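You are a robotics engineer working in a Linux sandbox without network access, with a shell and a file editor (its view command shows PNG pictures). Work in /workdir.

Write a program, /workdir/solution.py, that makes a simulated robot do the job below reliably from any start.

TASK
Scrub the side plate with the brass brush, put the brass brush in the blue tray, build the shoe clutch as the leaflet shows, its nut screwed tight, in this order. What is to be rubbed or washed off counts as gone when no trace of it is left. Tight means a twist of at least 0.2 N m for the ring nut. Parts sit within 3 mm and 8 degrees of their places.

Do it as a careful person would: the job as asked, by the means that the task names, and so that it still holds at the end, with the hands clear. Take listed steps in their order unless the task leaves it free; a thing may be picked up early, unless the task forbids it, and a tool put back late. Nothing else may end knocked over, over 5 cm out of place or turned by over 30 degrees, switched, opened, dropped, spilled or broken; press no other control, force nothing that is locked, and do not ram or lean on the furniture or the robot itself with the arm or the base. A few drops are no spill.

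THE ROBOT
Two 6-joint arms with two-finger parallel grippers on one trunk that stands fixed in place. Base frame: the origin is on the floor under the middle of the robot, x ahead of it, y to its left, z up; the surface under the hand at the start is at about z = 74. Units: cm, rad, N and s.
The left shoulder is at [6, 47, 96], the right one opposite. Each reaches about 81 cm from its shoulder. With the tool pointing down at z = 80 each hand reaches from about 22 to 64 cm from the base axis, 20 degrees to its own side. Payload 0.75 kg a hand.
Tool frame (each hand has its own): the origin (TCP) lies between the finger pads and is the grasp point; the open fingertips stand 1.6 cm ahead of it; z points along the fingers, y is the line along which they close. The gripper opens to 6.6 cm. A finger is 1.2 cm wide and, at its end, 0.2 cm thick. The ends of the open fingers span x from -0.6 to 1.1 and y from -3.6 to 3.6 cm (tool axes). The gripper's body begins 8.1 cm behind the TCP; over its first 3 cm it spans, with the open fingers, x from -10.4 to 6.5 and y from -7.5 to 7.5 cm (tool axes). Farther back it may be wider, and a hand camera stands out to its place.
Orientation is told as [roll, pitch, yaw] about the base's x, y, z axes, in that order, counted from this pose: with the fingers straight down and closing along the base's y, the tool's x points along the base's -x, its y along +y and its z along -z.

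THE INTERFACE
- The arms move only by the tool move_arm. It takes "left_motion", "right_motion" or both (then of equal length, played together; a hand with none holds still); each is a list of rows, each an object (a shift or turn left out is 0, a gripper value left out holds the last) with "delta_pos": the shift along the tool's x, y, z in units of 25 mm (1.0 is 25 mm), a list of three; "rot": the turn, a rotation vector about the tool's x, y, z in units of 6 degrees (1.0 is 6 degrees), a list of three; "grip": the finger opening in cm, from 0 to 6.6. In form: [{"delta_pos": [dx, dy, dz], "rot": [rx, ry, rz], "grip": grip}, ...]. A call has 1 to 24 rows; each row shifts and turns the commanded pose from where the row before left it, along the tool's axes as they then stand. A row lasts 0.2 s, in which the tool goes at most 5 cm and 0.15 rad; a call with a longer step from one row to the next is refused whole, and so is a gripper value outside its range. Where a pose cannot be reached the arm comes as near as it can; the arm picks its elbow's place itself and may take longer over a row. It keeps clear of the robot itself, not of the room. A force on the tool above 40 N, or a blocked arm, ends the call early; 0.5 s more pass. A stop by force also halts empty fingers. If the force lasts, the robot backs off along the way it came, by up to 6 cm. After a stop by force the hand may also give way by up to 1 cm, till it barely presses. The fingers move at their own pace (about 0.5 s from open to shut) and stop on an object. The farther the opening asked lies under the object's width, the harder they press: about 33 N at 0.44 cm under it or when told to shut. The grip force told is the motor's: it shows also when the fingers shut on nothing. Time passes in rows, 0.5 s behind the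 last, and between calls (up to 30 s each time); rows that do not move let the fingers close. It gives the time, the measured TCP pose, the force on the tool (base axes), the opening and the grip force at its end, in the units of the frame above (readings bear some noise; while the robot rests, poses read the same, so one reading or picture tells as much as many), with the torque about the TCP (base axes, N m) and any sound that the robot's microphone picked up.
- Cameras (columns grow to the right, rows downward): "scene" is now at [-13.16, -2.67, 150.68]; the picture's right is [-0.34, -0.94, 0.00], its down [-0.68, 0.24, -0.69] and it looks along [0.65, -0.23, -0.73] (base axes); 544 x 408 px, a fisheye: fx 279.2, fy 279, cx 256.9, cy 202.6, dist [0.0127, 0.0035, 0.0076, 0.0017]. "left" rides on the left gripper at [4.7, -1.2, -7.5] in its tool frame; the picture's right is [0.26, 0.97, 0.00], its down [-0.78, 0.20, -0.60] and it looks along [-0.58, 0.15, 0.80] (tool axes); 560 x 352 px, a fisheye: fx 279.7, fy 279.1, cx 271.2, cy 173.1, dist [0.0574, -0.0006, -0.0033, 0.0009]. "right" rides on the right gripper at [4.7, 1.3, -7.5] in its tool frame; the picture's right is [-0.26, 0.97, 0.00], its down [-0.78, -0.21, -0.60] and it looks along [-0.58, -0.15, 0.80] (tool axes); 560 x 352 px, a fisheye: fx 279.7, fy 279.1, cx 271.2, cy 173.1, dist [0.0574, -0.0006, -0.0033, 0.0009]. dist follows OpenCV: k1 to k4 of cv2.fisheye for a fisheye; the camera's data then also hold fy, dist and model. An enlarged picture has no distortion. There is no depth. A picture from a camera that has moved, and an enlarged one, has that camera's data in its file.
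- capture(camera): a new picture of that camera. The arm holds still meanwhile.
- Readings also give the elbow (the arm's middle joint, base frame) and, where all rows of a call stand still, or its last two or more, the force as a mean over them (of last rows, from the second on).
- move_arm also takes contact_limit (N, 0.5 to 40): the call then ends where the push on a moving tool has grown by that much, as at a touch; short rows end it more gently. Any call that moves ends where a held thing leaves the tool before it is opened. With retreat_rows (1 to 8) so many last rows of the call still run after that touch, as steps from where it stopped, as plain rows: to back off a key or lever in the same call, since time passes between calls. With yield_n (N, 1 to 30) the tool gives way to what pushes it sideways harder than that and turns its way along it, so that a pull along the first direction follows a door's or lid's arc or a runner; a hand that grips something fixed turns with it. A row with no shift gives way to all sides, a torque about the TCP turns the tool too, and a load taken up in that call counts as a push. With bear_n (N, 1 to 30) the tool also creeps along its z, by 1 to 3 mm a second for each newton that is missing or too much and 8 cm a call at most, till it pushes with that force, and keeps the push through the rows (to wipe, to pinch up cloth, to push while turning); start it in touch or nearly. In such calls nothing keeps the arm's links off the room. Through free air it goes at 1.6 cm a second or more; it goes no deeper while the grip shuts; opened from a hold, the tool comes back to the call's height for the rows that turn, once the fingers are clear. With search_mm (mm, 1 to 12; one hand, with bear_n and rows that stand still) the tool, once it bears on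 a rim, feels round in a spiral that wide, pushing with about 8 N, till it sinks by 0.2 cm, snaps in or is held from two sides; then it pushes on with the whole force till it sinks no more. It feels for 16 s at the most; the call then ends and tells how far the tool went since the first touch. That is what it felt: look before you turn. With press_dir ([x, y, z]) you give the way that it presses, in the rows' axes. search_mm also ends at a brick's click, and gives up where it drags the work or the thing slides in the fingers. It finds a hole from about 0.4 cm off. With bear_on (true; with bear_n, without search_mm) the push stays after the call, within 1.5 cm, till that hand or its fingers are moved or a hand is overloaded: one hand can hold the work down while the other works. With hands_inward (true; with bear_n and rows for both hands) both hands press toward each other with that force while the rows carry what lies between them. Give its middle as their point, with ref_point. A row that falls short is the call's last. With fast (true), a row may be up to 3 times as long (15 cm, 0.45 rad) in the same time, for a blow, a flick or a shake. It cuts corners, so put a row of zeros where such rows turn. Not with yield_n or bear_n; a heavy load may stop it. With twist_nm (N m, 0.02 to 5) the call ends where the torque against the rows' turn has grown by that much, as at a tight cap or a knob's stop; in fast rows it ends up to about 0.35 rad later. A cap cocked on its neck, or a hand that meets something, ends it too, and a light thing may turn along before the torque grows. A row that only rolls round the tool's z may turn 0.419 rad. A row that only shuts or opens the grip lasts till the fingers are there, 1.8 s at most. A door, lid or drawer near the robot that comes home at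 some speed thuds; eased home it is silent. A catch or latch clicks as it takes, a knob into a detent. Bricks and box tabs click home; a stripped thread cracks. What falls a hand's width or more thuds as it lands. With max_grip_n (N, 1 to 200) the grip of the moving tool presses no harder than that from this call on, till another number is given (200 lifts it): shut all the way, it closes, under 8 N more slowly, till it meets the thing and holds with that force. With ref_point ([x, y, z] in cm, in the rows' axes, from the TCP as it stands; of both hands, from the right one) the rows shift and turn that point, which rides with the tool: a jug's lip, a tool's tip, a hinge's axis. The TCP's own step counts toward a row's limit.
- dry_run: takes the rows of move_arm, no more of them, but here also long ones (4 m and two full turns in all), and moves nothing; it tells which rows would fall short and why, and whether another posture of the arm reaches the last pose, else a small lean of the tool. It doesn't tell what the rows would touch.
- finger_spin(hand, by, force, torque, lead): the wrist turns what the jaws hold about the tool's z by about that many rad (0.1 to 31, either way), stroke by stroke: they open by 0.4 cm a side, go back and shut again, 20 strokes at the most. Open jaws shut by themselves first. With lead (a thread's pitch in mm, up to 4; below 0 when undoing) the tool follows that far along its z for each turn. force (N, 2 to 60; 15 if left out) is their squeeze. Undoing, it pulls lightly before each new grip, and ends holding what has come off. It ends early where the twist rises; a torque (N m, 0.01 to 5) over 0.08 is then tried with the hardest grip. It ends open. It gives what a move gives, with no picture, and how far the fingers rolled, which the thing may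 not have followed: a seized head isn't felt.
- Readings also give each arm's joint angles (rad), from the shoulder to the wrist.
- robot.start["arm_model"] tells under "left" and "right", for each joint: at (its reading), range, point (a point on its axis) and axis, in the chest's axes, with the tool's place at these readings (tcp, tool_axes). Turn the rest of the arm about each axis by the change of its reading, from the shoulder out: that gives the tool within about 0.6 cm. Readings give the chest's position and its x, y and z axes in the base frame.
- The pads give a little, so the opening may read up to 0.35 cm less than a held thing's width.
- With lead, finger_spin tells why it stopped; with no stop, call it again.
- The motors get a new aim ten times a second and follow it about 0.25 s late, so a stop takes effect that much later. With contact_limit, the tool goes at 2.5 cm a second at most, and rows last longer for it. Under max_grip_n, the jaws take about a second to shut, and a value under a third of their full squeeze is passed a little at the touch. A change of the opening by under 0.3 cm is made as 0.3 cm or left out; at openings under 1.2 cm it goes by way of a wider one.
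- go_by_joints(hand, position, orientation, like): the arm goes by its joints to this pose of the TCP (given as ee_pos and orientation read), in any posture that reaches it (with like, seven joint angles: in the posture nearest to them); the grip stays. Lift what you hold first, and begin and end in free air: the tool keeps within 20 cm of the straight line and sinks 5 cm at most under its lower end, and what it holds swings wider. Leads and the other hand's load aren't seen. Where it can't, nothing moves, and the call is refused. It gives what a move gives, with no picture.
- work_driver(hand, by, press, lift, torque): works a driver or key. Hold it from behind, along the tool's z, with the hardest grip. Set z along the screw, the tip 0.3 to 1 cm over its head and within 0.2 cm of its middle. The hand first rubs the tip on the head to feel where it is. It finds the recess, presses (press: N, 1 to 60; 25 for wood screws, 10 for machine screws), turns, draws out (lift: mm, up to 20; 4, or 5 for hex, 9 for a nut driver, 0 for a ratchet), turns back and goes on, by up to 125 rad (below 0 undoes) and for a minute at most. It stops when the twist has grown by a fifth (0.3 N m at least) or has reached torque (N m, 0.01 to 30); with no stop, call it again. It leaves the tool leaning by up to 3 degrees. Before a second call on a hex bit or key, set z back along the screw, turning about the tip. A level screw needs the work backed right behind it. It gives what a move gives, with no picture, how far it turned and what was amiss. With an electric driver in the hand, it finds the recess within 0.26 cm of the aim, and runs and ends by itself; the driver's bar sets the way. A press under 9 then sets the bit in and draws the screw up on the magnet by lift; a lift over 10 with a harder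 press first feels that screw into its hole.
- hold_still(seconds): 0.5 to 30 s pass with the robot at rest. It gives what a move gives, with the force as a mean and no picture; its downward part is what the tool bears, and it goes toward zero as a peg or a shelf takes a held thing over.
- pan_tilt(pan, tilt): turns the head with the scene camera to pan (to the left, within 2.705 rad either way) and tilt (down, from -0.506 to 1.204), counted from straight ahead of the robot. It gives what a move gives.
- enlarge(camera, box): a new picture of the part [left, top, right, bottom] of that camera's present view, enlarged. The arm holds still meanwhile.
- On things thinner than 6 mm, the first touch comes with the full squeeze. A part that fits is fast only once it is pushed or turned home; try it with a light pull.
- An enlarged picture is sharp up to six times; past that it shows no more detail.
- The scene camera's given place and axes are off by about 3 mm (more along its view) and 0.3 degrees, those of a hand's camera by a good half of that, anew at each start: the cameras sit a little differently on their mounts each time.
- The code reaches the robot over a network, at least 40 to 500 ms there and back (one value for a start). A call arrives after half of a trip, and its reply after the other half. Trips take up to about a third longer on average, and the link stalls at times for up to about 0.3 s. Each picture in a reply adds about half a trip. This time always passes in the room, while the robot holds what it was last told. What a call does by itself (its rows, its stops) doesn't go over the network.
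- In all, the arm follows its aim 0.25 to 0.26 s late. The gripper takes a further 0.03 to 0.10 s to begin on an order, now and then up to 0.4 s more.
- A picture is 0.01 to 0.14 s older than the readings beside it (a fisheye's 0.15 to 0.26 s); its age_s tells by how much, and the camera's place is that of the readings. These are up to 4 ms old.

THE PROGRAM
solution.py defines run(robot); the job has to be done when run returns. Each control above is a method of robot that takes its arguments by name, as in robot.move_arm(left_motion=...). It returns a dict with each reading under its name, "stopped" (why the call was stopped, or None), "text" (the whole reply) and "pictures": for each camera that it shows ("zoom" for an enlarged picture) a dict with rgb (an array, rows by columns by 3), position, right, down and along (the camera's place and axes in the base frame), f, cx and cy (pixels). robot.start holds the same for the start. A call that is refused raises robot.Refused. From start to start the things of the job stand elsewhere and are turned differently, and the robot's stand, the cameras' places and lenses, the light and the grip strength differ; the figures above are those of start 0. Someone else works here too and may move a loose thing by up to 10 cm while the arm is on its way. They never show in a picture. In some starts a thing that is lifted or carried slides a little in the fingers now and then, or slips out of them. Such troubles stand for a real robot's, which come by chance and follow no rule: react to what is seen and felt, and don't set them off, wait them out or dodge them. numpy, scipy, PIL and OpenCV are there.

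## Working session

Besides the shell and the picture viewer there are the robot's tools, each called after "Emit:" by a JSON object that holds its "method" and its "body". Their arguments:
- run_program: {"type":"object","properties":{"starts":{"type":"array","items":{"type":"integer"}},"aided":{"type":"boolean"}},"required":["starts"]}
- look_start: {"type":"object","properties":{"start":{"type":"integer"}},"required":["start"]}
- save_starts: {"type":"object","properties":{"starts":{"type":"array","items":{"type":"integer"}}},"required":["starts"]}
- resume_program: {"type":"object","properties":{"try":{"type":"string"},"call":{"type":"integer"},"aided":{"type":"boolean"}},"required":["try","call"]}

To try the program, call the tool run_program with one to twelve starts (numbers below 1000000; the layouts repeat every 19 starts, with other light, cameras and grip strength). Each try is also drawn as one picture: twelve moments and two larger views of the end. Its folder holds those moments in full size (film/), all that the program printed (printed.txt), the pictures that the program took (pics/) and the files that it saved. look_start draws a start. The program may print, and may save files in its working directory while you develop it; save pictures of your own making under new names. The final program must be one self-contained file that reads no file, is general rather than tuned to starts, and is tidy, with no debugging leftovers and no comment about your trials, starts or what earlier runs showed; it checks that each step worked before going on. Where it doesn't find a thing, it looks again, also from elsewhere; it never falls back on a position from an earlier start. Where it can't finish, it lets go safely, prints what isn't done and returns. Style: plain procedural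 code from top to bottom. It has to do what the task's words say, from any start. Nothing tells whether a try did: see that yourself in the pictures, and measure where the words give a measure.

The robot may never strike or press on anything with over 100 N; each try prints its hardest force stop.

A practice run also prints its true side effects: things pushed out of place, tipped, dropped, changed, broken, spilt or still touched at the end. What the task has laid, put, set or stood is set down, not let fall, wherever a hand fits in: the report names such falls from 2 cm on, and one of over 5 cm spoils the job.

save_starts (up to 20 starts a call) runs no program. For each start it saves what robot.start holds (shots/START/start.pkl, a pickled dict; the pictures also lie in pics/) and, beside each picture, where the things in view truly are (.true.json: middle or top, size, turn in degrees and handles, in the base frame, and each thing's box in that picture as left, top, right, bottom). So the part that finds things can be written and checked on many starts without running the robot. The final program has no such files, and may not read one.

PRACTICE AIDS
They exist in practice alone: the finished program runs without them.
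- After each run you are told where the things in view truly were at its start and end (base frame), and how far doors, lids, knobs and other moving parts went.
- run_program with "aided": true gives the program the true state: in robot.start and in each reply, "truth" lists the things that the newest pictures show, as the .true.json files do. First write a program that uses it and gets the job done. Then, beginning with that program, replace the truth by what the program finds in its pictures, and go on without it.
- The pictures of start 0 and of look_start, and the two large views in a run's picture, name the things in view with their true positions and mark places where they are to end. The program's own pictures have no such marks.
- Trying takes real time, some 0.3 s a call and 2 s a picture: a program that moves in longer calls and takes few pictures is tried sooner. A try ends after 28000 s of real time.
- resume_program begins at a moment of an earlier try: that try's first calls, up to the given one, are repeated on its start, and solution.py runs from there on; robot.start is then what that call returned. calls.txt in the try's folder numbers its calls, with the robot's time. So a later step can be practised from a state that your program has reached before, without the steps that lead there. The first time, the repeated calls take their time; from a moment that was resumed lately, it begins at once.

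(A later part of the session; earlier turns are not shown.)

```bash
cd /workdir; cat src/f_plan.py
```

```text
# ---------------------------------------------------------------- choosing grasps and ways
# A grasp is the tool's pose in the thing's frame before and after it shuts, the width between the pads, and a cost.

TIP = np.array([0.28, 0.0, 1.66])  # the middle between the fingertips, in the tool's frame
STAND_OFF = 4.5
BRISTLES = np.array([6.35, 0.0, 0.0])


def finger_points(opening):
    """Points on the two fingers, in the tool's frame."""
    points = []
    for back in (0, 0.5, 1.1, 1.8, 2.5, 3.1, 3.7, 4.3, 4.9, 5.7, 6.6):
        xs = np.linspace(-0.205 - 0.36 * back, 0.757 + 0.21 * back, 3 + int(0.7 * back))
        points += [(x, opening / 2 + min(0.29 + 0.42 * back, 2.8), TIP[2] - back) for x in xs]
        points += [(x, opening / 2 + 0.02 + 0.096 * back, TIP[2] - back) for x in xs[[0, -1]]]
    return np.array([points, np.array(points) * [1, -1, 1]])


def body_points():
    """Points on the gripper's body, its camera and its camera bracket."""
    boxes = [((-3, 3, 4), (-7.5, 7.5, 8), (-11, -8.1, 2)), ((-10.4, -4.8, 4), (-2.6, 2.6, 3), (-13, -8.1, 2)),
             ((4.3, 6.5, 2), (-2.6, 2.6, 3), (-11, -8.1, 2)), ((3.6, 5.6, 2), (-2.4, 2.4, 3), (-6.9, -6.9, 1)),
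             ((-3.2, 2.6, 3), (-6.3, 6.3, 6), (-6.3, -6.3, 1)), ((-3.5, 3.5, 2), (-4, 4, 2), (-20, -14, 3))]
    return np.vstack([list(itertools.product(*(np.linspace(*span) for span in box))) for box in boxes])


BODY = body_points()
PAD_CORNERS = [(-1.5, 0, -2), (-0.205, 0, 1.66), (0.757, 0, 1.66), (1.51, 0, -2)]
PAD = np.vstack([line(a, b, 0.05)[:, :3] for a, b in zip(PAD_CORNERS, PAD_CORNERS[1:])])


def placed(poses, points):
    """The same points in each of a stack of poses."""
    return np.einsum("nij,kj->nki", poses[:, :3, :3], points) + poses[:, None, :3, 3]


def hand_gaps(tools, opening, things):
    """For each tool pose, the least gap between the things and the fingers, and the body."""
    fingers = gap_to(things, placed(tools, finger_points(opening).reshape(-1, 3))).min(1)
    return fingers, gap_to(things, placed(tools, BODY)).min(1)


def pinches(point, closing, width, pitches, cost=0.0):
    """Grasps from above with the pads on either side of a point, swung about the closing line by the pitches."""
    for pitch, flip in itertools.product(rad(pitches), (1, -1)):
        z = turn(pitch * closing) @ -UP
        axes = np.c_[np.cross(flip * closing, z), flip * closing, z]
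        tip = point + 0.6 * np.sin(pitch) * np.cross(UP, closing)
        yield frame(tip - axes @ TIP, axes), width, cost + 0.25 * np.sin(pitch) ** 2 + 0.1 * (axes[2, 0] > 0.1)


def wall_pinches(angle, inner, outer, top, depth, lean, pitches, cost=0.0):
    """Grasps across a curved wall, so deep below its top, with the hand leaning outward to clear the shaft.

    The inner pad bears on the wall with both its edges, so the wall centres itself on that chord."""
    outward, ahead = polar(1, angle), polar(1, angle + 90)
    for pose, _, total in pinches(O, outward, 0, pitches, cost):
        pad = apply(pose, PAD)
        rise = top - depth - pad[:, 2].min()
        span = pad[pad[:, 2] + rise < top] @ ahead
        chord = np.sqrt(inner ** 2 - np.ptp(span) ** 2 / 4)
        pose = shifted(pose, (chord + outer) / 2 * outward - (span.min() + span.max()) / 2 * ahead + rise * UP)
        yield turned_about(pose, polar(chord, angle, top), rad(lean) * ahead), round(outer - chord, 1), total


def when_turned(way, grasps):
    """Grasps that are told for a thing turned that way, in the thing's own frame."""
    return [(frame(axes=way.T) @ pose, width, cost) for pose, width, cost in grasps]


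def grasp_table(groups, dip=0.0):
    """With a dip, the fingertips go so much farther down before they shut, to bear on what the thing lies on."""
    poses, widths, costs = zip(*itertools.chain(*groups))
    return dict(pose=np.array(poses), held=np.array(poses), width=np.array(widths), cost=np.array(costs), dip=np.full(len(costs), dip))


def with_leaning(grasps, rolls):
    """The grasps with the hand leaning across the brush by each of the rolls; as the fingers shut, the brush rolls into line."""
    tables = []
    for roll in rolls:
        poses = [turned_about(pose, apply(pose, TIP) + 0.2 * UP, [rad(roll), 0, 0]) for pose in grasps["pose"]]
        tables.append(dict(grasps, pose=np.array(poses), cost=grasps["cost"] + abs(roll) / 100))
    return joined(*tables)


def joined(*tables):
    return {key: np.concatenate([table[key] for table in tables]) for key in tables[0]}


def some(grasps, which):
    return {key: values[which] for key, values in grasps.items()}


def both_ways(*pitches):
    return sorted({sign * pitch for pitch in pitches for sign in (1, -1)})


def plate_grasps(lean):
    """The thin plate stays between the pads only if they are upright and not swung far.

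    They go beside a pin and past the shoe's lining, with the camera on top, from where it sees past the plate."""
    grasps = grasp_table(wall_pinches(hole + best + off, 1.87, 4.8, 0.2, 0.72, lean, [side * pitch], abs(pitch - 28) / 14 + abs(off) / 40)
                         for hole in (0, 120, 240) for side, best in ((1, 100), (-1, 104)) for off in range(-2, 14, 3)
                         for pitch in (24, 28, 32, 37, 42))
    return some(grasps, grasps["pose"][:, 2, 0] < 0)


PLATE_LEAN, PLATE_TIP = 2, 10  # the plate is tipped to go on, so that the inner finger clears the shaft
ELBOW_BEND = {"drum": 0.35, "plate": -0.1}
SWINGS = both_ways(0, 12, 24, 33, 40, 47, 54)
ALL_ROUND = SWINGS + both_ways(60, 120, 130, 140, 150, 165, 180)
ACROSS = polar(1, 90)
GRASPS = {
    "shoe": grasp_table(wall_pinches(a, 2.443, 4.895, SHOE_HEIGHT, 0.75, 5, SWINGS, abs(a - 38) / 150) for a in range(20, 66, 9)),
    "plate": dict(plate_grasps(PLATE_LEAN), pose_at_goal=plate_grasps(PLATE_LEAN + PLATE_TIP)["pose"]),
    "drum": grasp_table(pinches(3.45 * UP, polar(1, a), 4.0, SWINGS + both_ways(60)) for a in range(0, 180, 10)),
    "nut": grasp_table(pinches(0.62 * UP, polar(1, a), 2.81, ALL_ROUND) for a in range(0, 180, 10)),
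    "brush": grasp_table(pinches([x, 0, z], ACROSS, width, SWINGS, cost) for x, z, width, cost in
                         ((-5.5, 2.0, 1.6, 0.1), (-2, 2.0, 1.6, 0), (1.5, 0.9, 1.05, 0.1), (3.5, 0.9, 1.2, 0.15), (6.35, 0.8, 1.3, 0.25))),
}
SCRUBBING_GRASP = some(grasp_table([pinches(BRISTLES + 1.15 * UP, ACROSS, 1.3, [-5])]), [0])
FLAT_PLATE_GRASPS = grasp_table([wall_pinches(a, 1.87, 4.8, 0.2, 0.02, 0, [pitch], abs(pitch) / 40)
                                 for a in range(0, 360, 20) for pitch in SWINGS], 0.6)
FINGERTIPS_ON_PLATE = grasp_table(pinches((0.5 + 0.48 * abs(np.sin(rad(pitch)))) * UP, polar(1, a), OPEN, [pitch], abs(a % 60 - 30) / 100)
                                  for a in range(0, 180, 10) if abs(a % 60 - 30) < 15 for pitch in SWINGS)
GRASPS_FOR_PASSING = {
    "brush": joined(with_leaning(GRASPS["brush"], both_ways(0, 14, 22, 30)),
                    with_leaning(grasp_table(when_turned(way, pinches(way @ [x, 0, 2.2] - 0.25 * UP, ACROSS, 1.7, SWINGS))
                                             for way in WAYS_TO_LIE["brush"][1:] for x in (-5.5, -2)), both_ways(0, 14, 24))),
    "shoe": grasp_table([when_turned(OVERTURNED, wall_pinches(-a, 2.443, 4.895, 0, 0.7, 0, SWINGS)) for a in (15, 38, 65)]
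                        + [when_turned(way, pinches(way @ polar(3.6, a, 0.75), ACROSS, 1.5, SWINGS))
                           for way in WAYS_TO_LIE["shoe"][2:] for a in (0, 12, 65, 78)]),
}


def opening_for(width):
    return min(OPEN, width + 1.5)


def reach_ease(hand, name, tools, rise):
    """1 where the arm has room to spare at these poses, above and behind them; below 0 where it has none."""
    rooms = [joint_room(hand, poses, ELBOW_BEND.get(name, 0))
             for poses in (tools, raised_by(tools, rise), backed_off(tools, STAND_OFF))]
    most = 1 - 0.035 * np.maximum(strain(hand, tools), 0) * (name == "drum")
    return np.where(tools[..., 2, 2] < -0.45, np.minimum(np.min(rooms, 0) / 0.25, most), -9)


def grasp_ease(hand, name, poses, grasps, rise=2.0, play=None):
    """As reach_ease, for grasps of a thing at these poses, counting also the room around the hand.

    A pose of the tool that has been tried in vain counts for less."""
    tools = poses @ grasps["pose"]
    ease = reach_ease(hand, name, tools, rise)
    for width in np.unique(grasps["width"]):
        which = np.flatnonzero((ease > -0.3) & (grasps["width"] == width))
        if len(which):
            things = things_near(tools[which, :3, 3].mean(0), 20 + np.ptp(tools[which, :3, 3], axis=0).max(), but=[name])
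            opening = opening_for(width) if play is None else width + play
            fingers, body = hand_gaps(tools[which], opening, things)
            behind = hand_gaps(backed_off(tools[which], 2.0), opening, things)[0]
            ease[which] = np.min([ease[which], (np.minimum(fingers, behind) - 0.03) / 0.22, (body - 0.3) / 1.2], 0)
    for tried in arms[hand]["tried"]:
        change = inverse(tried) @ tools
        ease[(ease > 0) & (norm(change[:, :3, 3], axis=1) < 2.5) & (np.trace(change, axis1=1, axis2=2) > 3.85)] *= 0.65
    return ease


def goal_options(name, goals, grasps, rise, hands):
    """For each hand, the ease of each grasp at the goal that suits it best, and that goal's number."""
    options, grasps = {}, dict(grasps, pose=grasps.get("pose_at_goal", grasps["pose"]))
    for hand in hands:
        eases = np.array([reach_ease(hand, name, goal @ grasps["pose"], rise) for goal in goals])
        for k in range(len(goals)):
            worthwhile = (eases[k] > -0.3) & (eases[k] >= np.sort(eases, 0)[-min(3, len(goals))])
            eases[k, ~worthwhile] = -9
            eases[k, worthwhile] = grasp_ease(hand, name, goals[k], some(grasps, worthwhile), rise, 0.15)
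        options[hand] = (eases.max(0), eases.argmax(0))
    return options


def free_spots(name):
    """Upright poses of a thing on the board or on the table to its left, well clear of the other things.

    The plate can be taken well only from its posts. To be turned over, the nut is stood on its rim."""
    thing = world[name][0]
    if thing is PLATE:
        return np.array([pose_of("board") @ frame(PLATE_STAND, rot_z(rad(yaw))) for yaw in range(0, 360, 15)])
    lying = rot_y(rad(-5.5)) if thing is BRUSH else UPRIGHT
    turns = [rot_z(rad(yaw)) @ lying for yaw in range(0, 360, 90 if thing["period"] == 0 else 15)]
    if thing is NUT and lean_of(pose_of(name)) > rad(60):
        turns += [rot_z(rad(yaw)) @ rot_x(np.pi / 2) for yaw in range(0, 360, 20)]
    lifts = [-((thing["skin"] - thing["middle"]) @ axes[2]).min() for axes in turns]
    others = things_near(O, np.inf, but=[name, "board"]) + [(dict(BOARD, boxes=BOARD["boxes"][2:]), pose_of("board"))]
    found = []
    for low, high, z in (((-15, -25), (15, 25), 0.0), ((-21, 27.5), (1, 41), TABLE_Z - BOARD_Z)):
        spots = np.array([posed_at(thing, np.array([x, y, z + lift]), axes) for x in np.arange(low[0] + 2, high[0], 2.5)
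                          for y in np.arange(low[1] + 3, high[1], 2.5) for axes, lift in zip(turns, lifts)])
        points = placed(spots, thing["skin"][::1 + len(thing["skin"]) // 40])
        inside = ((points[..., :2] > low) & (points[..., :2] < high)).all((1, 2))
        points[..., 2] = 1.2
        found += list(pose_of("board") @ spots[inside][gap_to(others, apply(pose_of("board"), points[inside])).min(1) > 1.8])
    return np.array(found)


def worth(ease):
    """A lack of room counts thrice."""
    return np.minimum(ease, 3 * ease)


def plan_move(name, goals, final_grasps, rise, hands=HANDS, detours=2):
    """The next move that brings a thing to one of the goals, by way of free spots if need be.

    Gives (merit, hand, grasp, pose to bring it to, whether that is a goal)."""
    finals = goal_options(name, goals, final_grasps, rise, hands)
    plans = [(-9, None, None, None, False)]
    for hand, (ease, goal) in finals.items():
        usable = np.flatnonzero(ease > -0.3)
        grasps, there = some(final_grasps, usable), ease[usable]
        here = grasp_ease(hand, name, pose_of(name), grasps)
        merits = worth(np.minimum(here, there)) + 0.45 * (here >= np.minimum(there, 0)) - grasps["cost"]
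        plans += [(merits[k], hand, some(grasps, k), goals[goal[usable[k]]], True) for k in np.argsort(-merits)[:1]]
    if max(plan[0] for plan in plans) < (0.0 if name == "plate" else 0.95):
        plans += plans_by_spot(name, finals, final_grasps, detours)
    return max(plans, key=lambda plan: plan[0])


def plans_by_spot(name, finals, final_grasps, detours):
    """Moves that set a thing down where one of the final grasps can take it and raise it again."""
    spots, grasps = free_spots(name), FLAT_PLATE_GRASPS if name == "plate" else GRASPS[world[name][0]["name"]]
    if not len(spots):
        return []

    def best_few(hand, table, ease, per_strain=0.0):
        return [(hand, table, k, np.minimum(ease[k], 1 - per_strain * strain(hand, spots @ table["pose"][k])))
                for k in np.argsort(table["cost"] - ease)[:24] if ease[k] > -0.2]

    def best_at_spots(options):
        merits = np.array([worth(np.minimum(ease, reach_ease(hand, name, spots @ table["pose"][k], 2.0))) - table["cost"][k]
                           for hand, table, k, ease in options])
        return merits.max(0), [options[k] for k in merits.argmax(0)]

    def merit_at(s, hand, table, k, ease):
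        return worth(min(ease[s], grasp_ease(hand, name, spots[s], some(table, [k]))[0])) - table["cost"][k]

    firsts = [o for hand in HANDS for o in best_few(hand, grasps, grasp_ease(hand, name, pose_of(name), grasps))]
    seconds = [o for hand, (ease, _) in finals.items() for o in best_few(hand, final_grasps, ease, 0.25 * (name == "drum"))]
    if not (firsts and seconds):
        return []
    (first_merit, first), (second_merit, second) = best_at_spots(firsts), best_at_spots(seconds)
    way = 0.002 * norm(spots[:, :3, 3] - pose_of(name)[:3, 3], axis=1)
    plans = []
    for s in np.argsort(way - np.minimum(first_merit, second_merit) - 0.2 * (first_merit + second_merit))[:60]:
        merits, (hand, table, k, _) = (merit_at(s, *first[s]), merit_at(s, *second[s])), first[s]
        plans.append((min(merits) + 0.1 * min(np.ptp(merits), 1) - way[s], hand, some(table, k), spots[s], False))
    if detours > 1 and max(plan[0] for plan in plans) < 0.3:
        good = [s for s in np.argsort(-second_merit)[:300:10] if merit_at(s, *second[s]) > 0.4]
        if good:
            merit, hand, grasp, spot, _ = plan_move(name, spots[good], grasps, 2.0, HANDS, 1)
            plans.append((min(merit, 1) - 0.4, hand, grasp, spot, False))
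    return plans


def plan_hand_over(name, goals, final_grasps, rise, hands):
    """How one hand can take a thing that lies on its side or far off, and hold it out for the other to take the right way.

    Gives (merit, (giver, its grasp, the pose to hold the thing in, the taker's grasp), the goal for that or None)."""
    thing, plans = world[name][0], [(-9, None, None)]
    gives, plain = GRASPS_FOR_PASSING[thing["name"]], GRASPS[thing["name"]]
    points = apply(pose_of("board"), chance.uniform([-14, -14, 9], [-3, 14, 18], (4000, 3)))
    poses = np.array([posed_at(thing, *pair) for pair in zip(points, Rotation.from_quat(chance.normal(size=(4000, 4))).as_matrix())])
    things, finals = things_near(O, np.inf, but=[name]), goal_options(name, goals, final_grasps, rise, hands)

    def holding_ease(hand, grasp):
        tools = poses @ grasp["held"]
        room = np.minimum(joint_room(hand, tools), joint_room(hand, backed_off(tools, 6)))
        own_side = 0.25 - np.sign(SHOULDERS[hand][1]) * tools[:, 1, 2]
        return np.min([room / 0.3, own_side / 0.6, (0.4 - tools[:, 2, 2]) / 0.6, np.ones(len(tools))], 0)

    def best_few(table, merits, aims):
        return [(merits[k], some(table, k), aims[k]) for k in np.argsort(-merits)[:16] if merits[k] > -0.8]

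    for giver, taker in (HANDS, HANDS[::-1]):
        takes = best_few(plain, 0.6 - plain["cost"], [None] * len(plain["cost"]))
        if taker in finals:
            takes += best_few(final_grasps, finals[taker][0] + 0.2 - final_grasps["cost"], np.array(goals)[finals[taker][1]])
        eases = [holding_ease(taker, take) for _, take, _ in takes]
        for first, give, _ in best_few(gives, grasp_ease(giver, name, pose_of(name), gives) - gives["cost"], gives["cost"]):
            giving = holding_ease(giver, give) - 0.02 * (points[:, 2] - BOARD_Z)
            for (second, take, goal), ease in zip(takes, eases):
                tools = np.array([backed_off(take["pose"], distance) for distance in (0, 2, 5)])
                fingers, body = hand_gaps(tools, opening_for(take["width"]), [(hand_shape(give["width"] + 1), give["held"])])
                apart = min(fingers.min() / 0.5, (body.min() - 0.8) / 1.5, 1)
                for s in np.argsort(-np.minimum(giving, ease))[:4 * int(apart > 0)]:
                    clear = min(gaps.min() for gaps in hand_gaps(poses[s] @ np.array([give["held"], *tools]), 4, things)) / 3
                    merits = (first, second, apart, giving[s], ease[s], min(clear, 1))
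                    plans.append((0.7 * min(merits) + 0.3 * np.mean(merits), (giver, give, poses[s], take), goal))
    return max(plans, key=lambda plan: plan[0])


def raised(hand, pose, z):
    """The pose lifted to height z, and drawn toward the shoulder as far as the arm needs."""
    if z <= pose[2, 3]:
        return pose
    pose = raised_by(pose, z - pose[2, 3])
    for _ in range(20):
        if joints_for(hand, as_read(hand, pose))[2] < 0.75:
            pose = shifted(pose, polar(-0.5, np.degrees(bearing(hand, pose[:3, 3]))))
    return pose


def hand_points(hand, opening=None):
    """Points on the hand and on its load, in the tool's frame."""
    arm = arms[hand]
    load = [apply(arm["in_hand"], world[arm["holds"]][0]["skin"])] if arm["holds"] else []
    return np.vstack([BODY, *finger_points(opening or arm["width"]), *load])


def travel(robot, hand, goal, opening=None):
    """Go to a true pose by the lowest way that keeps the hand and its load clear of everything."""
    start, points = tool_pose(hand), hand_points(hand, opening)
    things, best = things_near(O, np.inf, but=[arms[hand]["holds"]]) + [hand_as_thing(other(hand))], (-np.inf, None)
    for back, z in itertools.product((0, 9), (0, 83, 87, 91, 95, 100)):
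        ends = [backed_off(end, back) if joint_room(hand, backed_off(end, back)) > 0 else end for end in (start, goal)]
        corners = [start, *(raised(hand, end, z) for end in ends), goal]
        path = [pose for a, b in zip(corners, corners[1:]) if not np.allclose(a, b) for pose in by_joints(hand, a, b)] or [goal]
        poses = np.array([start] + [between(a, b, share) for a, b in zip([start] + path, path) for share in (0.33, 0.67, 1)])
        gaps = gap_to(things, placed(poses, points)).min(1)
        wanted = np.minimum(*(gaps[end] + 0.25 * norm(poses[:, :3, 3] - poses[end, :3, 3], axis=1) for end in (0, -1)))
        climbs = np.maximum(-np.diff(joints_for(hand, as_read(hand, poses))[:, 1]), 0) * (strain(hand, poses[1:]) > 0)
        spare = (gaps - np.minimum(wanted, 2.5)).min() - 50 * climbs.sum() * bears_drum(hand)
        best = max(best, (spare - 0.005 * z - 0.02 * back, path), key=lambda way: way[0])
        if spare > -0.3:
            break
    move(robot, hand, best[1], opening)


def is_parked(hand):
    return norm(tool_pose(hand)[:3, 3] - park_pose(hand)[:3, 3]) < 4


def park(robot, hand):
    """Take a hand out of the way. Its error holds only in part for the next place, and not at all if too large to be true."""
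    arm = arms[hand]
    if not is_parked(hand):
        travel(robot, hand, park_pose(hand))
        arm["offset"] = 0.75 * arm["offset"]
    if norm(turn_vector(arm["twist"])) > rad(12) or norm(arm["offset"]) > 3:
        correct_hand(hand, arm["read"])
```

```bash
cd /workdir; cat src/g_hands.py
```

```text
# ---------------------------------------------------------------- looking, taking and putting down

CLEAR_ENOUGH = {"shoe": 0.55, "nut": 0.5, "plate": 0.45, "drum": 0.45, "holder": 0.36, "brush": 0.42, "tray": 0.35}


def hand_camera(hand):
    return seen_from(arms[hand]["lens"], tool_pose(hand) @ arms[hand]["mount"])


def behind_fingers(picture, hand):
    return dict(picture, mask=painted(picture, apply(tool_pose(hand), finger_points(arms[hand]["width"])), 4))


def behind_load(picture, hand):
    """The picture without what a held plate covers, which is too thin to stop a line of sight by its shape."""
    pieces = apply(pose_of("plate"), PLATE_PIECES) if arms[hand]["holds"] == "plate" else []
    return dict(picture, mask=picture["mask"] | painted(picture, pieces, 2))


def hand_picture(robot, hand, point, radius):
    return behind_fingers(zoom(robot, hand, hand_camera(hand), point, radius), hand)


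def see_thing(picture, hand, name, reach):
    """Where a thing that lies within reach of its expected place appears in a hand's picture.

    From close by, too little of the brush shows to tell how it is turned, and so of the holder behind a held plate."""
    (thing, pose), middle = world[name], middle_of(name)
    others = things_near(middle, thing["radius"], but=[name, "board", "surroundings"]) + [hand_as_thing(other(hand))]
    nearer = unit(picture["position"] - middle) * min(reach / 2, 1.2)
    slack, turns = (1.0, 0.1), [O, *(pose[:3, k] * rad(a) for k in range("hulls" in thing, 3) for a in (6, -6))]
    if reach < 1 and (thing is BRUSH or arms[hand]["holds"] == "plate"):
        slack, turns = (1.0, 0.002 if thing is BRUSH else 0.005), [O]
    best = fit(picture, thing, [shifted(pose, k * nearer) for k in ((-1, 0, 1) if reach > 1 else (0,))], reach, others, slack)
    if best[1] < 0.6 or "hulls" in thing:
        guesses = [shifted(turned_about(pose, middle, vector), k * nearer) for vector in turns for k in (-1, 0, 1)]
        again = fit(picture, thing, guesses, reach + 1.2, others, slack, 12 if "hulls" in thing else 6)
        best = max(best, again, key=lambda found: found[1] - 0.05 * abs(apply(found[0], thing["middle"]) - middle)[2])
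    if best[1] < CLEAR_ENOUGH[thing["name"]] and reach >= 2 and "hulls" not in thing:
        again = fit(picture, thing, scattered(pose, middle, 0.08, 1.5), reach, others, slack, 10)
        best = again if again[1] > 0.6 else best
    if best[1] < 0.6 and thing["name"] in ("shoe", "nut", "drum"):
        best = better_of(best, fit(picture, thing, scattered(best[0], middle, 0.08, 0.45), 0.5, others, slack, 12), 0.1)
    as_expected = norm(apply(best[0], thing["middle"]) - middle) < 0.8
    if best[1] < CLEAR_ENOUGH[thing["name"]] * (0.7 if as_expected and reach < 1 else 1):
        raise Failed(f"the {name} is not where it was seen")
    return best[0]


def see_load(picture, hand):
    """Find how the held thing lies in the hand; it may have slid, or swung about the pads."""
    check_load(hand)
    arm = arms[hand]
    thing, view = world[arm["holds"]][0], seen_from(picture, arm["mount"])
    slack = (0.3, 0.1, 0.3, 0.02, 0.25, 0.03) if thing is BRUSH else (0.4, 0.2, 0.4, 0.1, 0.25, 0.15)
    best = fit(view, thing, [arm["in_hand"]], 0.4, (), slack)
    if best[1] < 0.6:
        guesses = [turned_about(arm["in_hand"], TIP, rad([0, swing, spin]))
                   for swing in range(-36, 37, 9) for spin in ((0,) if thing is BRUSH else (-10, 0, 10))]
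        best = better_of(best, fit(view, thing, guesses, 1.0, (), slack, 5))
    for spread in (0.3, 1, 1, 1.8, 1):
        if best[1] < 0.7 and thing is not BRUSH:
            guesses = scattered(arm["in_hand"], TIP, spread * np.array([0.05, 0.2, 0.12]), spread * np.array([0.5, 0.1, 0.5]))
            best = better_of(best, fit(view, thing, guesses, 0.6, (), slack, 16))
    if best[1] < 0.35:
        raise Failed(f"the {arm['holds']} is not clear to see in the {hand} hand")
    arm["in_hand"] = best[0]
    carry_along(hand)


def look_at_load(robot, hand):
    name = arms[hand]["holds"]
    point = (middle_of(name) + apply(tool_pose(hand), TIP)) / 2
    see_load(hand_picture(robot, hand, point, world[name][0]["radius"] + 1.5), hand)


def look_at(robot, hand, fixture, reach=0.4):
    """Find where the hand truly is by a thing that stands still, and how its load lies in it. Gives the picture."""
    load = arms[hand]["holds"]
    picture = hand_picture(robot, hand, (middle_of(fixture) + middle_of(load or fixture)) / 2, 9)
    if load:
        see_load(picture, hand)
    seen = see_thing(behind_load(picture, hand), hand, fixture, reach)
    if fixture == "plate":
        seen = turned_about(seen, seen[:3, 3], (yaw_of(pose_of(fixture)) - yaw_of(seen)) * UP)
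    correct_hand(hand, pose_of(fixture) @ inverse(seen) @ tool_pose(hand))
    return seen_from(picture, tool_pose(hand) @ arms[hand]["mount"])


def viewpoint(hand, tool):
    """A pose drawn back till the hand and its load are well clear, and to the side if the load hides the holder."""
    arm, points = arms[hand], hand_points(hand)
    away, things = unit(0.35 * UP - (tool @ arm["mount"])[:3, 2]), things_near(tool[:3, 3], 25, but=[arm["holds"]])
    view, choices = behind_load(behind_fingers(hand_camera(hand), hand), hand), []
    for aside in itertools.product(range(-6, 7, 3), range(-6, 7, 3), [0]):
        poses = [shifted(tool, distance * away + aside) for distance in range(3, 13)]
        pose = next((pose for pose in poses if gap_to(things, apply(pose, points)).min() > 2), poses[-1])
        shown, at_most = (len(visible_edges(seen_from(camera, pose @ arm["mount"]), *world["holder"])) for camera in (view, arm["lens"]))
        choices.append((shown / max(at_most, 1) - 0.03 * norm(aside) + 5 * min(joint_room(hand, pose), 0), pose))
    return max(choices, key=lambda choice: choice[0])[1]


def go(robot, hand, tool, opening=None):
    move(robot, hand, straight(tool_pose(hand), tool), opening)


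def load_to(hand, pose):
    """The tool pose that brings the load to a pose, if the arm can get there."""
    tool = pose @ inverse(arms[hand]["in_hand"])
    if joint_room(hand, tool) < -0.1:
        raise Failed(f"the {arms[hand]['holds']} lies so in the hand that its place is out of reach")
    return tool


def feel_down(robot, hand, tool):
    """Aim ever lower than a pose till the soft arm shows a touch. Gives how high above the pose that is."""
    for depth in (0.45, 0.85, 1.25):
        follow(robot, hand, straight(tool_pose(hand), raised_by(tool, -depth), 0.6))
        touch = (tool_pose(hand) - tool)[2, 3]
        if touch + depth > 0.3:
            break
    return touch


def check_lie(robot, hand, name):
    """From the head, a shoe looks much the same either way up, and how high a part lies on the holder is unsure."""
    (thing, expected), middle, by_holder = world[name], middle_of(name), False
    with contextlib.suppress(Failed):
        by_holder = is_by_holder(thing, expected) and bool(look_at(robot, hand, "holder", 2.5))
    picture = hand_picture(robot, hand, middle, thing["radius"] + 4)
    others = things_near(middle, 5, but=[name, "board", "surroundings"])
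    if by_holder:
        slides = np.arange(-4, 4.1, 0.4)[:, None] * unit(middle - head["lens"]["position"])
        seen = fit(picture, thing, [shifted(expected, slide) for slide in slides], 0.8, others, keep=8)[0]
    else:
        seen = see_thing(picture, hand, name, 2.5)
    point = apply(seen, thing["middle"])
    same, mirrored = (fit(picture, thing, scattered(pose, point, 0.05, 0.25), 0.4, others, keep=8)
                      for pose in (seen, seen @ SHOE_MIRROR if thing is SHOE else seen))
    seen, quality = better_of(same, mirrored, 0.07)
    if quality > 0.62 and (seen is mirrored[0] or by_holder and abs(point - middle)[2] > 0.8):
        world[name] = (thing, seen if by_holder else posed_at(thing, middle, seen[:3, :3]))
        raise Failed(f"the {name} lies otherwise than it seemed from the head")


def reach_for(robot, hand, name, grasp):
    """Bring the open fingers to a grasp by sight. Gives the tool's pose for that grasp."""
    arm, thing = arms[hand], world[name][0]

    def look(reach):
        point = (middle_of(name) + apply(pose_of(name) @ grasp["pose"], TIP)) / 2
        seen = see_thing(hand_picture(robot, hand, point, thing["radius"] + reach + 1), hand, name, reach)
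        if hand_with(name):
            correct_hand(hand, pose_of(name) @ inverse(seen) @ tool_pose(hand))
        else:
            too_high = apply(seen, thing["middle"])[2] - middle_of(name)[2]
            if abs(too_high - arm["offset"][2]) > 2.2:
                raise Failed(f"the {name} is not where it was seen")
            world[name] = (thing, raised_by(seen, -too_high))
            correct_hand(hand, raised_by(tool_pose(hand), -too_high))
        return pose_of(name) @ grasp["pose"]

    arm["tried"].append(pose_of(name) @ grasp["pose"])
    travel(robot, hand, backed_off(pose_of(name) @ grasp["pose"], STAND_OFF), opening_for(grasp["width"]))
    if not hand_with(name) and (thing is SHOE or thing is NUT and is_by_holder(*world[name])):
        check_lie(robot, hand, name)
    go(robot, hand, backed_off(look(2.5), 2.2))
    tool = look(0.7)
    for _ in range(3):
        follow(robot, hand, straight(tool_pose(hand), tool))
        tool = look(0.5)
        beside, above = norm((tool_pose(hand) - tool)[:2, 3]), (tool_pose(hand) - tool)[2, 3]
        if beside < 0.3 and -0.25 < above < (0.05 if thing is PLATE else 0.1):
            break
    if np.hypot(beside, above) > 0.9 or thing is PLATE and above > 0.35:
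        raise Failed(f"the fingers do not get around the {name}")
    return tool


def close_on(robot, hand, name, grasp):
    """Bring the fingers around a thing and shut them on it."""
    arm, tool = arms[hand], reach_for(robot, hand, name, grasp)
    in_hand, expected = inverse(tool_pose(hand)) @ pose_of(name), inverse(grasp["pose"])
    slide = (in_hand - expected)[:3, 3] * [1, 0, 1]
    if grasp["dip"]:
        follow(robot, hand, straight(tool_pose(hand), shifted(tool, -grasp["dip"] * pose_of(name)[:3, 2]), 0.3))
    set_grip(robot, hand, 0)
    if not -0.7 < arm["width"] - grasp["width"] < 0.4:
        raise Failed(f"the fingers shut to {arm['width']:.1f} cm on the {name}")
    arm.update(holds=name, taken_at=tool, in_hand=shifted(inverse(grasp["held"]), slide))


def is_on_shaft(name):
    beside, above = norm((middle_of(name) - middle_of("holder"))[:2]), (pose_of(name) - pose_of("holder"))[2, 3]
    return beside < 1.0 and above < SHAFT_TOP + 0.3


def drag_nearer(robot, hand):
    """Slide the drum along what it stands on, past the other things, till the shoulder can raise it."""
    start, tool, points = pose_of("drum")[:3, 3], tool_pose(hand), hand_points(hand)
    things, heading, ways = things_near(O, np.inf, but=["drum"]), bearing(hand, start), []
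    for distance, angle in itertools.product(range(2, 17, 2), range(-75, 76, 15)):
        spot = start - polar(distance, np.degrees(heading) + angle)
        end = shifted(turned_about(tool, start, (bearing(hand, spot) - heading) * UP), spot - start)
        x, y, z = apply(inverse(pose_of("board")), spot)
        if (x > -17 if z < -0.6 else abs(x) < 13 and abs(y) < 23) and joint_room(hand, end) > 0:
            path = straight(tool, end)
            gap = gap_to(things, placed(np.array(path), points) + 0.9 * UP).min()
            ways.append((3 * min(gap, 0.8) - 0.3 * max(strain(hand, end) + 2, 0) - 0.02 * distance, path))
    if ways:
        follow(robot, hand, max(ways, key=lambda way: way[0])[1])
    if strain(hand, tool_pose(hand)) > 3:
        raise Failed(f"the drum stands too far out for the {hand} arm to raise it")


def lift_clear(robot, hand):
    """Lift the load straight up, and off the pins or the shaft if it is on them."""
    if arms[hand]["holds"] == "drum" and not bears_drum(hand) and strain(hand, tool_pose(hand)) > 0:
        drag_nearer(robot, hand)
    thing, pose = world[arms[hand]["holds"]]
    rise, tool = 4.0 if thing is DRUM else 2.5, tool_pose(hand)
    if thing is not BRUSH and is_by_holder(thing, pose):
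        top = pose_of("holder")[2, 3] + (PIN_TOP if thing is SHOE else SHAFT_TOP)
        rise = max(1.0, top + rise / 2 - apply(pose, thing["skin"])[:, 2].min())
    move(robot, hand, [raised_by(tool, height) for height in (0.2, 0.5, *np.linspace(0.9, rise, int(rise / 0.8) + 1))])


def take(robot, hand, name, grasp):
    """Grasp a thing and lift it; the drum is too heavy to be drawn off the shaft again."""
    park(robot, other(hand))
    close_on(robot, hand, name, grasp)
    if not (name == "drum" and is_on_shaft(name)):
        lift_clear(robot, hand)
        look_at_load(robot, hand)


def let_go(robot, hand, play=1.4):
    """Open the fingers by so much and draw them back."""
    arm = arms[hand]
    arm["holds"] = None
    set_grip(robot, hand, arm["width"] + play)
    away = [raised_by(backed_off(tool_pose(hand), back), 0.5) for back in (3.5, 2.0, 0.5)]
    follow(robot, hand, straight(tool_pose(hand), next((pose for pose in away if joint_room(hand, pose) > -0.1), away[-1])))


def put_down(robot, hand, pose):
    """Set the load down in a pose, aiming lower till the soft arm shows that it rests."""
    arm = arms[hand]
    travel(robot, hand, raised_by(pose, 2.5) @ inverse(arm["in_hand"]))
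    with contextlib.suppress(Failed):
        look_at_load(robot, hand)
    go(robot, hand, raised_by(pose, 1.2) @ inverse(arm["in_hand"]))
    for depth in (0.5, 1.1):
        aim = raised_by(pose, -depth) @ inverse(arm["in_hand"])
        if not follow(robot, hand, straight(tool_pose(hand), aim, 0.5)) or (tool_pose(hand) - aim)[2, 3] > 0.25:
            break
    check_load(hand)
    world[arm["holds"]] = (world[arm["holds"]][0], pose)
    let_go(robot, hand)


def set_aside(robot, hand):
    """Put the load upright on a free spot, or else back where it was taken."""
    arm, name = arms[hand], arms[hand]["holds"]
    spots, grasp = free_spots(name), grasp_table([[(inverse(arm["in_hand"]), arm["width"], 0.0)]])
    way = 0.01 * norm(spots[:, :3, 3] - (pose_of(name)[:3, 3] + apply(pose_of("board"), [-8, 0, 0])) / 2, axis=1)
    if bears_drum(hand) and strain(hand, tool_pose(hand)) > 0:
        shoulder = joints_for(hand, as_read(hand, raised_by(spots, 2.5) @ grasp["pose"][0]))[:, 1]
        way += 10 * np.maximum(joints_for(hand, arm["read"])[1] - shoulder, 0)
    best = np.argsort(way - reach_ease(hand, name, spots @ grasp["pose"][0], 3.0))[:60]
    merit, spot = max((grasp_ease(hand, name, spots[s], grasp)[0] - way[s], s) for s in best)
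    back = brought_to_rest(world[name][0], arm["taken_at"] @ arm["in_hand"], -UP, things_near(O, np.inf, but=[name]))
    put_down(robot, hand, spots[spot] if merit > -0.5 else back)


def free_hand(robot, hand):
    """After a trouble, set down what a hand still holds, or else open it and draw it back."""
    arm = arms[hand]
    for _ in range(3):
        stands = arm["holds"] == "drum" and (is_on_shaft("drum") or (tool_pose(hand) - arm["taken_at"])[2, 3] < 0.8 and not bears_drum(hand))
        if arm["holds"] and not has_lost_load(hand) and not stands:
            with contextlib.suppress(Failed):
                lift_clear(robot, hand)
                return set_aside(robot, hand)
    if arm["holds"] or not is_parked(hand):
        let_go(robot, hand, 0.8)


def hand_over(robot, name, giver, give, pose, take_grasp):
    """Pass a thing from hand to hand in the air. Gives the hand that has it."""
    take(robot, giver, name, give)
    travel(robot, giver, load_to(giver, pose))
    look_at_load(robot, giver)
    taker = other(giver)
    own_error = {key: arms[taker][key] for key in ("offset", "twist")}
    close_on(robot, taker, name, take_grasp)
    let_go(robot, giver)
    park(robot, giver)
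    arms[taker].update(own_error)
    look_at_load(robot, taker)
    return taker


def aim_camera(robot, hand, point, pitch, distance):
    """Bring an empty hand to where its camera looks at a point from that far."""
    tool = frame(axes=tool_axes(bearing(hand, point), pitch))
    camera = tool @ arms[hand]["mount"]
    tool = shifted(tool, point - distance * camera[:3, 2] - camera[:3, 3])
    travel(robot, hand, raised(hand, tool, max(90, tool[2, 3] + 0.1)), OPEN)


def look_from_hand(robot, hand, point):
    """Look over the bench from above with a hand's camera, for what the head cannot see."""
    park(robot, other(hand))
    aim_camera(robot, hand, point, rad(5), 36)
    view = (lambda place, radius: hand_picture(robot, hand, place, radius)), []
    overview = view[0](point, 40)
    with contextlib.suppress(Failed):
        correct_hand(hand, pose_of("holder") @ inverse(see_thing(overview, hand, "holder", 3.5)) @ tool_pose(hand))
        overview = seen_from(overview, tool_pose(hand) @ arms[hand]["mount"])
    return view, overview


def search_for(robot, name):
    """If the survey has missed a thing, look again: on the holder, where it was last, and from the hands."""
    if not missing([name]):
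        return
    view = head_view(robot)
    find_on_holder(view, name)
    centres = [middle_of("holder") + UP] + ([apply(last_seen[name], LOOSE[name]["middle"])] if name in last_seen else [])
    for centre in centres:
        if missing([name]) and name != "brush":
            centre[2] = BOARD_Z + (5 if norm((centre - middle_of("holder"))[:2]) < 5 else 1)
            find_at(view, [name], [centre] + [centre + polar(3.5, a) for a in range(0, 360, 60)])
    for (x, y), hand in itertools.product(((9, 0), (9, 20), (-8, 12)), HANDS):
        if missing([name]):
            side = np.sign(SHOULDERS[hand][1])
            find_loose(*look_from_hand(robot, hand, apply(pose_of("board"), [x, side * y, 1])))
    if missing([name]):
        last_seen.pop(name, None)
        raise Failed(f"the {name} is nowhere to be seen")


def fetch(robot, name, goals, grasps, rise, hands=HANDS):
    """Get a thing into a hand that can bring it to one of the goals. Gives that hand and goal."""
    for _ in range(4):
        merit, hand, grasp, pose, is_goal = plan_move(name, goals, grasps, rise, hands)
        if merit < -0.1 and world[name][0]["name"] in GRASPS_FOR_PASSING:
            other_merit, moves, goal = plan_hand_over(name, goals, grasps, rise, hands)
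            if other_merit > max(merit, -0.7):
                hand = hand_over(robot, name, *moves)
                if goal is not None:
                    return hand, goal
                set_aside(robot, hand)
                continue
        if merit < -1:
            raise Failed(f"no hand can take the {name} where it is to go")
        take(robot, hand, name, grasp)
        if is_goal:
            arms[hand]["tried"].append(pose @ grasp["pose"])
            return hand, pose
        put_down(robot, hand, pose)
    raise Failed(f"the {name} was set down and taken again to no avail")
```

```bash
cd /workdir; cat src/h_scrub.py src/y_main.py; grep -n "" runs/018_start99/printed.txt | head -60
```

```text
# ---------------------------------------------------------------- scrubbing

SECTORS = np.arange(30, 390, 60)
scrubbing = dict(owed=np.full(len(SECTORS), 2), radii=[4.0, 3.9, 3.5, 4.2, 3.7, 4.0, 3.4], rust_tint=None)
done, doubts = set(), []


def brush_on_plate(azimuth, yaw, rise, side=0.0):
    """The bristles on the plate's ring at an azimuth; with the same yaw, the handle lies across the centre."""
    axes = rot_z(rad(yaw))
    point = pose_of("plate")[:3, 3] + polar(scrubbing["radii"][0], azimuth, 0.2 + rise) + polar(side, azimuth + 90)
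    return frame(point - axes @ BRISTLES, axes)


def plate_face(robot):
    """Points of the plate's face as the head sees them, with their tint (red against blue) and brightness in %."""
    picture = zoom(robot, "scene", head["lens"], middle_of("plate"), 7)
    pose, quality = fit(picture, PLATE, spun(PLATE, pose_of("plate")), 1.5, (), (0.5, 0.5, 0.1, 0.02, 0.02, 0.1))
    if quality < CLEAR_ENOUGH["plate"] or lean_of(pose) > rad(5):
        raise Failed("the plate does not lie as it did")
    world["plate"] = (PLATE, pose)
    grid = np.array(list(itertools.product(np.arange(-4.6, 4.7, 0.1), np.arange(-4.6, 4.7, 0.1), [0.2])))
    from_holes = norm(grid[:, None, :2] - np.array(HOLES["plate"])[:, :2], axis=2).min(1)
    points = apply(pose, grid[(np.abs(norm(grid, axis=1) - 3.35) < 1.15) & (from_holes > 0.8)])
    logs = 100 * np.log(cv2.GaussianBlur(picture["rgb"].astype(np.float32), (0, 0), 2.5) + 1)
    colours = sample(logs, project(picture, points)[None])[0]
    return points - pose[:3, 3], colours[:, 0] - colours[:, 2], colours.mean(1)


def rusty_sectors(robot):
    """Which sectors of the plate show rust: browner than bare steel, or darker than their surroundings."""
    points, tint, brightness = plate_face(robot)
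    x, y = points[:, :2].T
    terms, keep = np.c_[np.ones(len(x)), x, y, x * x, x * y, y * y], np.ones(len(x), bool)
    for _ in range(4):
        shade = brightness - terms @ np.linalg.lstsq(terms[keep], brightness[keep], rcond=None)[0]
        keep = shade > -2
    rusty = (tint > min(scrubbing["rust_tint"] - 15, np.percentile(tint, 10) + 3)) | (shade < -4)
    off = np.abs(wrap(np.degrees(np.arctan2(y, x))[rusty] - SECTORS[:, None], 360))
    return (off < 36).sum(1) >= 15


def scrub_sector(robot, hand, azimuth, yaw):
    """Feel for the plate with the bristles and rub to and fro along its ring."""
    def tool(rise, side=0.0):
        return brush_on_plate(azimuth, yaw, rise, side) @ inverse(arms[hand]["in_hand"])

    move(robot, hand, by_joints(hand, tool_pose(hand), tool(1.2)))
    look_at(robot, hand, "plate", 0.8)
    touch = feel_down(robot, hand, tool(0))
    check_load(hand)
    rubbed = follow(robot, hand, [tool(touch - 0.4, side) for side in 2.4 * np.sin(np.pi / 3 * np.arange(1, 25))])
    check_load(hand)
    go(robot, hand, raised_by(tool_pose(hand), 1.5))
    return rubbed


def scrub_plate(robot):
    """Scrub sector by sector, round after round, till each has had a further pass after it looked clean."""
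    for name in ("plate", "brush"):
        search_for(robot, name)
    if lean_of(pose_of("plate")) > rad(5):
        return put_down(robot, *fetch(robot, "plate", free_spots("plate"), FLAT_PLATE_GRASPS, 3.0))
    if scrubbing["rust_tint"] is None:
        scrubbing["rust_tint"] = np.median(plate_face(robot)[1])
    goals = [brush_on_plate(a, a, 0.5) for a in range(0, 360, 30)]
    hand, _ = fetch(robot, "brush", goals, SCRUBBING_GRASP, 3.0, [min(HANDS, key=lambda h: norm(SHOULDERS[h] - middle_of("plate")))])
    owed, radii = scrubbing["owed"], scrubbing["radii"]

    def tool(azimuth, yaw, rise):
        return brush_on_plate(azimuth, yaw, rise) @ inverse(arms[hand]["in_hand"])

    neutral = min(range(0, 360, 3), key=lambda a: abs(joints_for(hand, as_read(hand, tool(a, a, 0)))[5]))
    angles = wrap(SECTORS - neutral, 360)
    while owed.any() and len(radii) > 1:
        for count, k in enumerate([k for k in np.argsort(angles) if owed[k]]):
            azimuth, yaw = neutral + angles[k], neutral + np.clip(angles[k], -158, 158)
            if not count:
                travel(robot, hand, tool(azimuth, yaw, 3.0))
                look_at(robot, hand, "plate", 2.5)
            owed[k] -= scrub_sector(robot, hand, azimuth, yaw)
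        travel(robot, hand, shifted(tool(neutral, neutral, 5.0), [-4, 16 * np.sign(SHOULDERS[hand][1]), 0]))
        owed[rusty_sectors(robot)] = 2
        radii.pop(0)
    if owed.any():
        doubts.append("the side plate may still show a trace of rust")
    done.add("scrubbing")


def brush_is_in_tray():
    """Whether the brush was laid in the tray and has not been seen elsewhere since."""
    if "brush laid" not in done or "brush" not in world:
        return "brush laid" in done
    x, y, z = apply(inverse(pose_of("tray")) @ pose_of("brush"), [(-8.5, 0, 1.7), (8.5, 0, 1.7)]).T
    return not hand_with("brush") and np.abs(x).max() < 10.05 and np.abs(y).max() < 3.3 and z.max() < 3.6


def stow_brush(robot):
    search_for(robot, "brush")
    goals = [pose_of("tray") @ frame((0, 0, 0.45), rot_z(rad(a)) @ rot_y(rad(-3))) for a in (0, 180)]
    hand = hand_with("brush")
    if hand:
        goal = max(goals, key=lambda goal: joint_room(hand, goal @ inverse(arms[hand]["in_hand"])))
    else:
        hand, goal = fetch(robot, "brush", goals, GRASPS["brush"], 4.0)
    travel(robot, hand, load_to(hand, raised_by(goal, 4)))
    look_at(robot, hand, "tray", 2.0)
    put_down(robot, hand, goal)
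    done.add("brush laid")


# ---------------------------------------------------------------- the job

STEPS = (("scrubbing the side plate", scrub_plate, lambda: "scrubbing" in done),
         ("putting the brush in the tray", stow_brush, brush_is_in_tray),
         ("fitting the parts", fit_next_part, lambda: len(built) == 6),
         ("screwing the nut tight", screw_nut, lambda: "tightening" in done))


def steps_left():
    return [(title, step) for title, step, is_done in STEPS if not is_done()]


def get_ready(robot):
    for hand in HANDS:
        move(robot, hand, by_joints(hand, tool_pose(hand), park_pose(hand)), OPEN)
        if arms[hand]["calibration"] < 0.8:
            calibrate_camera(hand, robot.capture(camera=hand)["pictures"][hand])
    robot.pan_tilt(pan=0.03, tilt=0.9)
    head["lens"] = robot.capture(camera="scene")["pictures"]["scene"]


def clear_hands(robot):
    for action, hand in itertools.product((free_hand, park), HANDS):
        with contextlib.suppress(Failed, robot.Refused):
            action(robot, hand)


def run(robot):
    """Look over the bench and do the first step that is not done, again and again; after a trouble, clear the hands first."""
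    wake_arms(robot)
    troubles, went_well = 0, True
    for _ in range(60):
        try:
            if not head:
                get_ready(robot)
            if not went_well:
                clear_hands(robot)
            if not hand_with("brush"):
                for hand in HANDS:
                    park(robot, hand)
                survey(robot)
            if not steps_left() or troubles > 25:
                break
            steps_left()[0][1](robot)
            went_well = True
            for arm in arms.values():
                arm["tried"].clear()
        except (Failed, robot.Refused) as trouble:
            print("Trouble:", trouble)
            troubles, went_well = troubles + 1, False
    else:
        clear_hands(robot)
    for doubt in doubts:
        print(f"Not sure: {doubt}.")
    print("Not done: " + ", ".join(title for title, _ in steps_left()) + "." if steps_left() else "The job is done.")
1:Trouble: the shoe 3 is not where it was seen
2:Trouble: the shoe 1 has slipped out of the right hand
3:Trouble: the shoe 1 is not where it was seen
4:Trouble: the right arm did not get through: out of reach
5:Trouble: the right arm did not get through: out of reach
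6:Trouble: the right arm did not get through: out of reach
7:Trouble: the right arm did not get through: out of reach
8:Trouble: the right arm did not get through: out of reach
9:Trouble: the right arm did not get through: out of reach
10:Trouble: the right arm did not get through: out of reach
11:Trouble: the right arm did not get through: out of reach
12:Trouble: the right arm did not get through: out of reach
13:Trouble: the right arm did not get through: out of reach
14:Trouble: the right arm did not get through: out of reach
15:Trouble: the right arm did not get through: out of reach
16:Trouble: the right arm did not get through: out of reach
17:Trouble: the right arm did not get through: out of reach
18:Trouble: the right arm did not get through: out of reach
19:Trouble: the right arm did not get through: out of reach
20:Trouble: the right arm did not get through: out of reach
21:Trouble: the right arm did not get through: out of reach
22:Trouble: the right arm did not get through: out of reach
23:Trouble: the right arm did not get through: out of reach
24:Trouble: the right arm did not get through: out of reach
25:Trouble: the right arm did not get through: out of reach
26:Trouble: the right arm did not get through: out of reach
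27:Not done: fitting the parts, screwing the nut tight.
```

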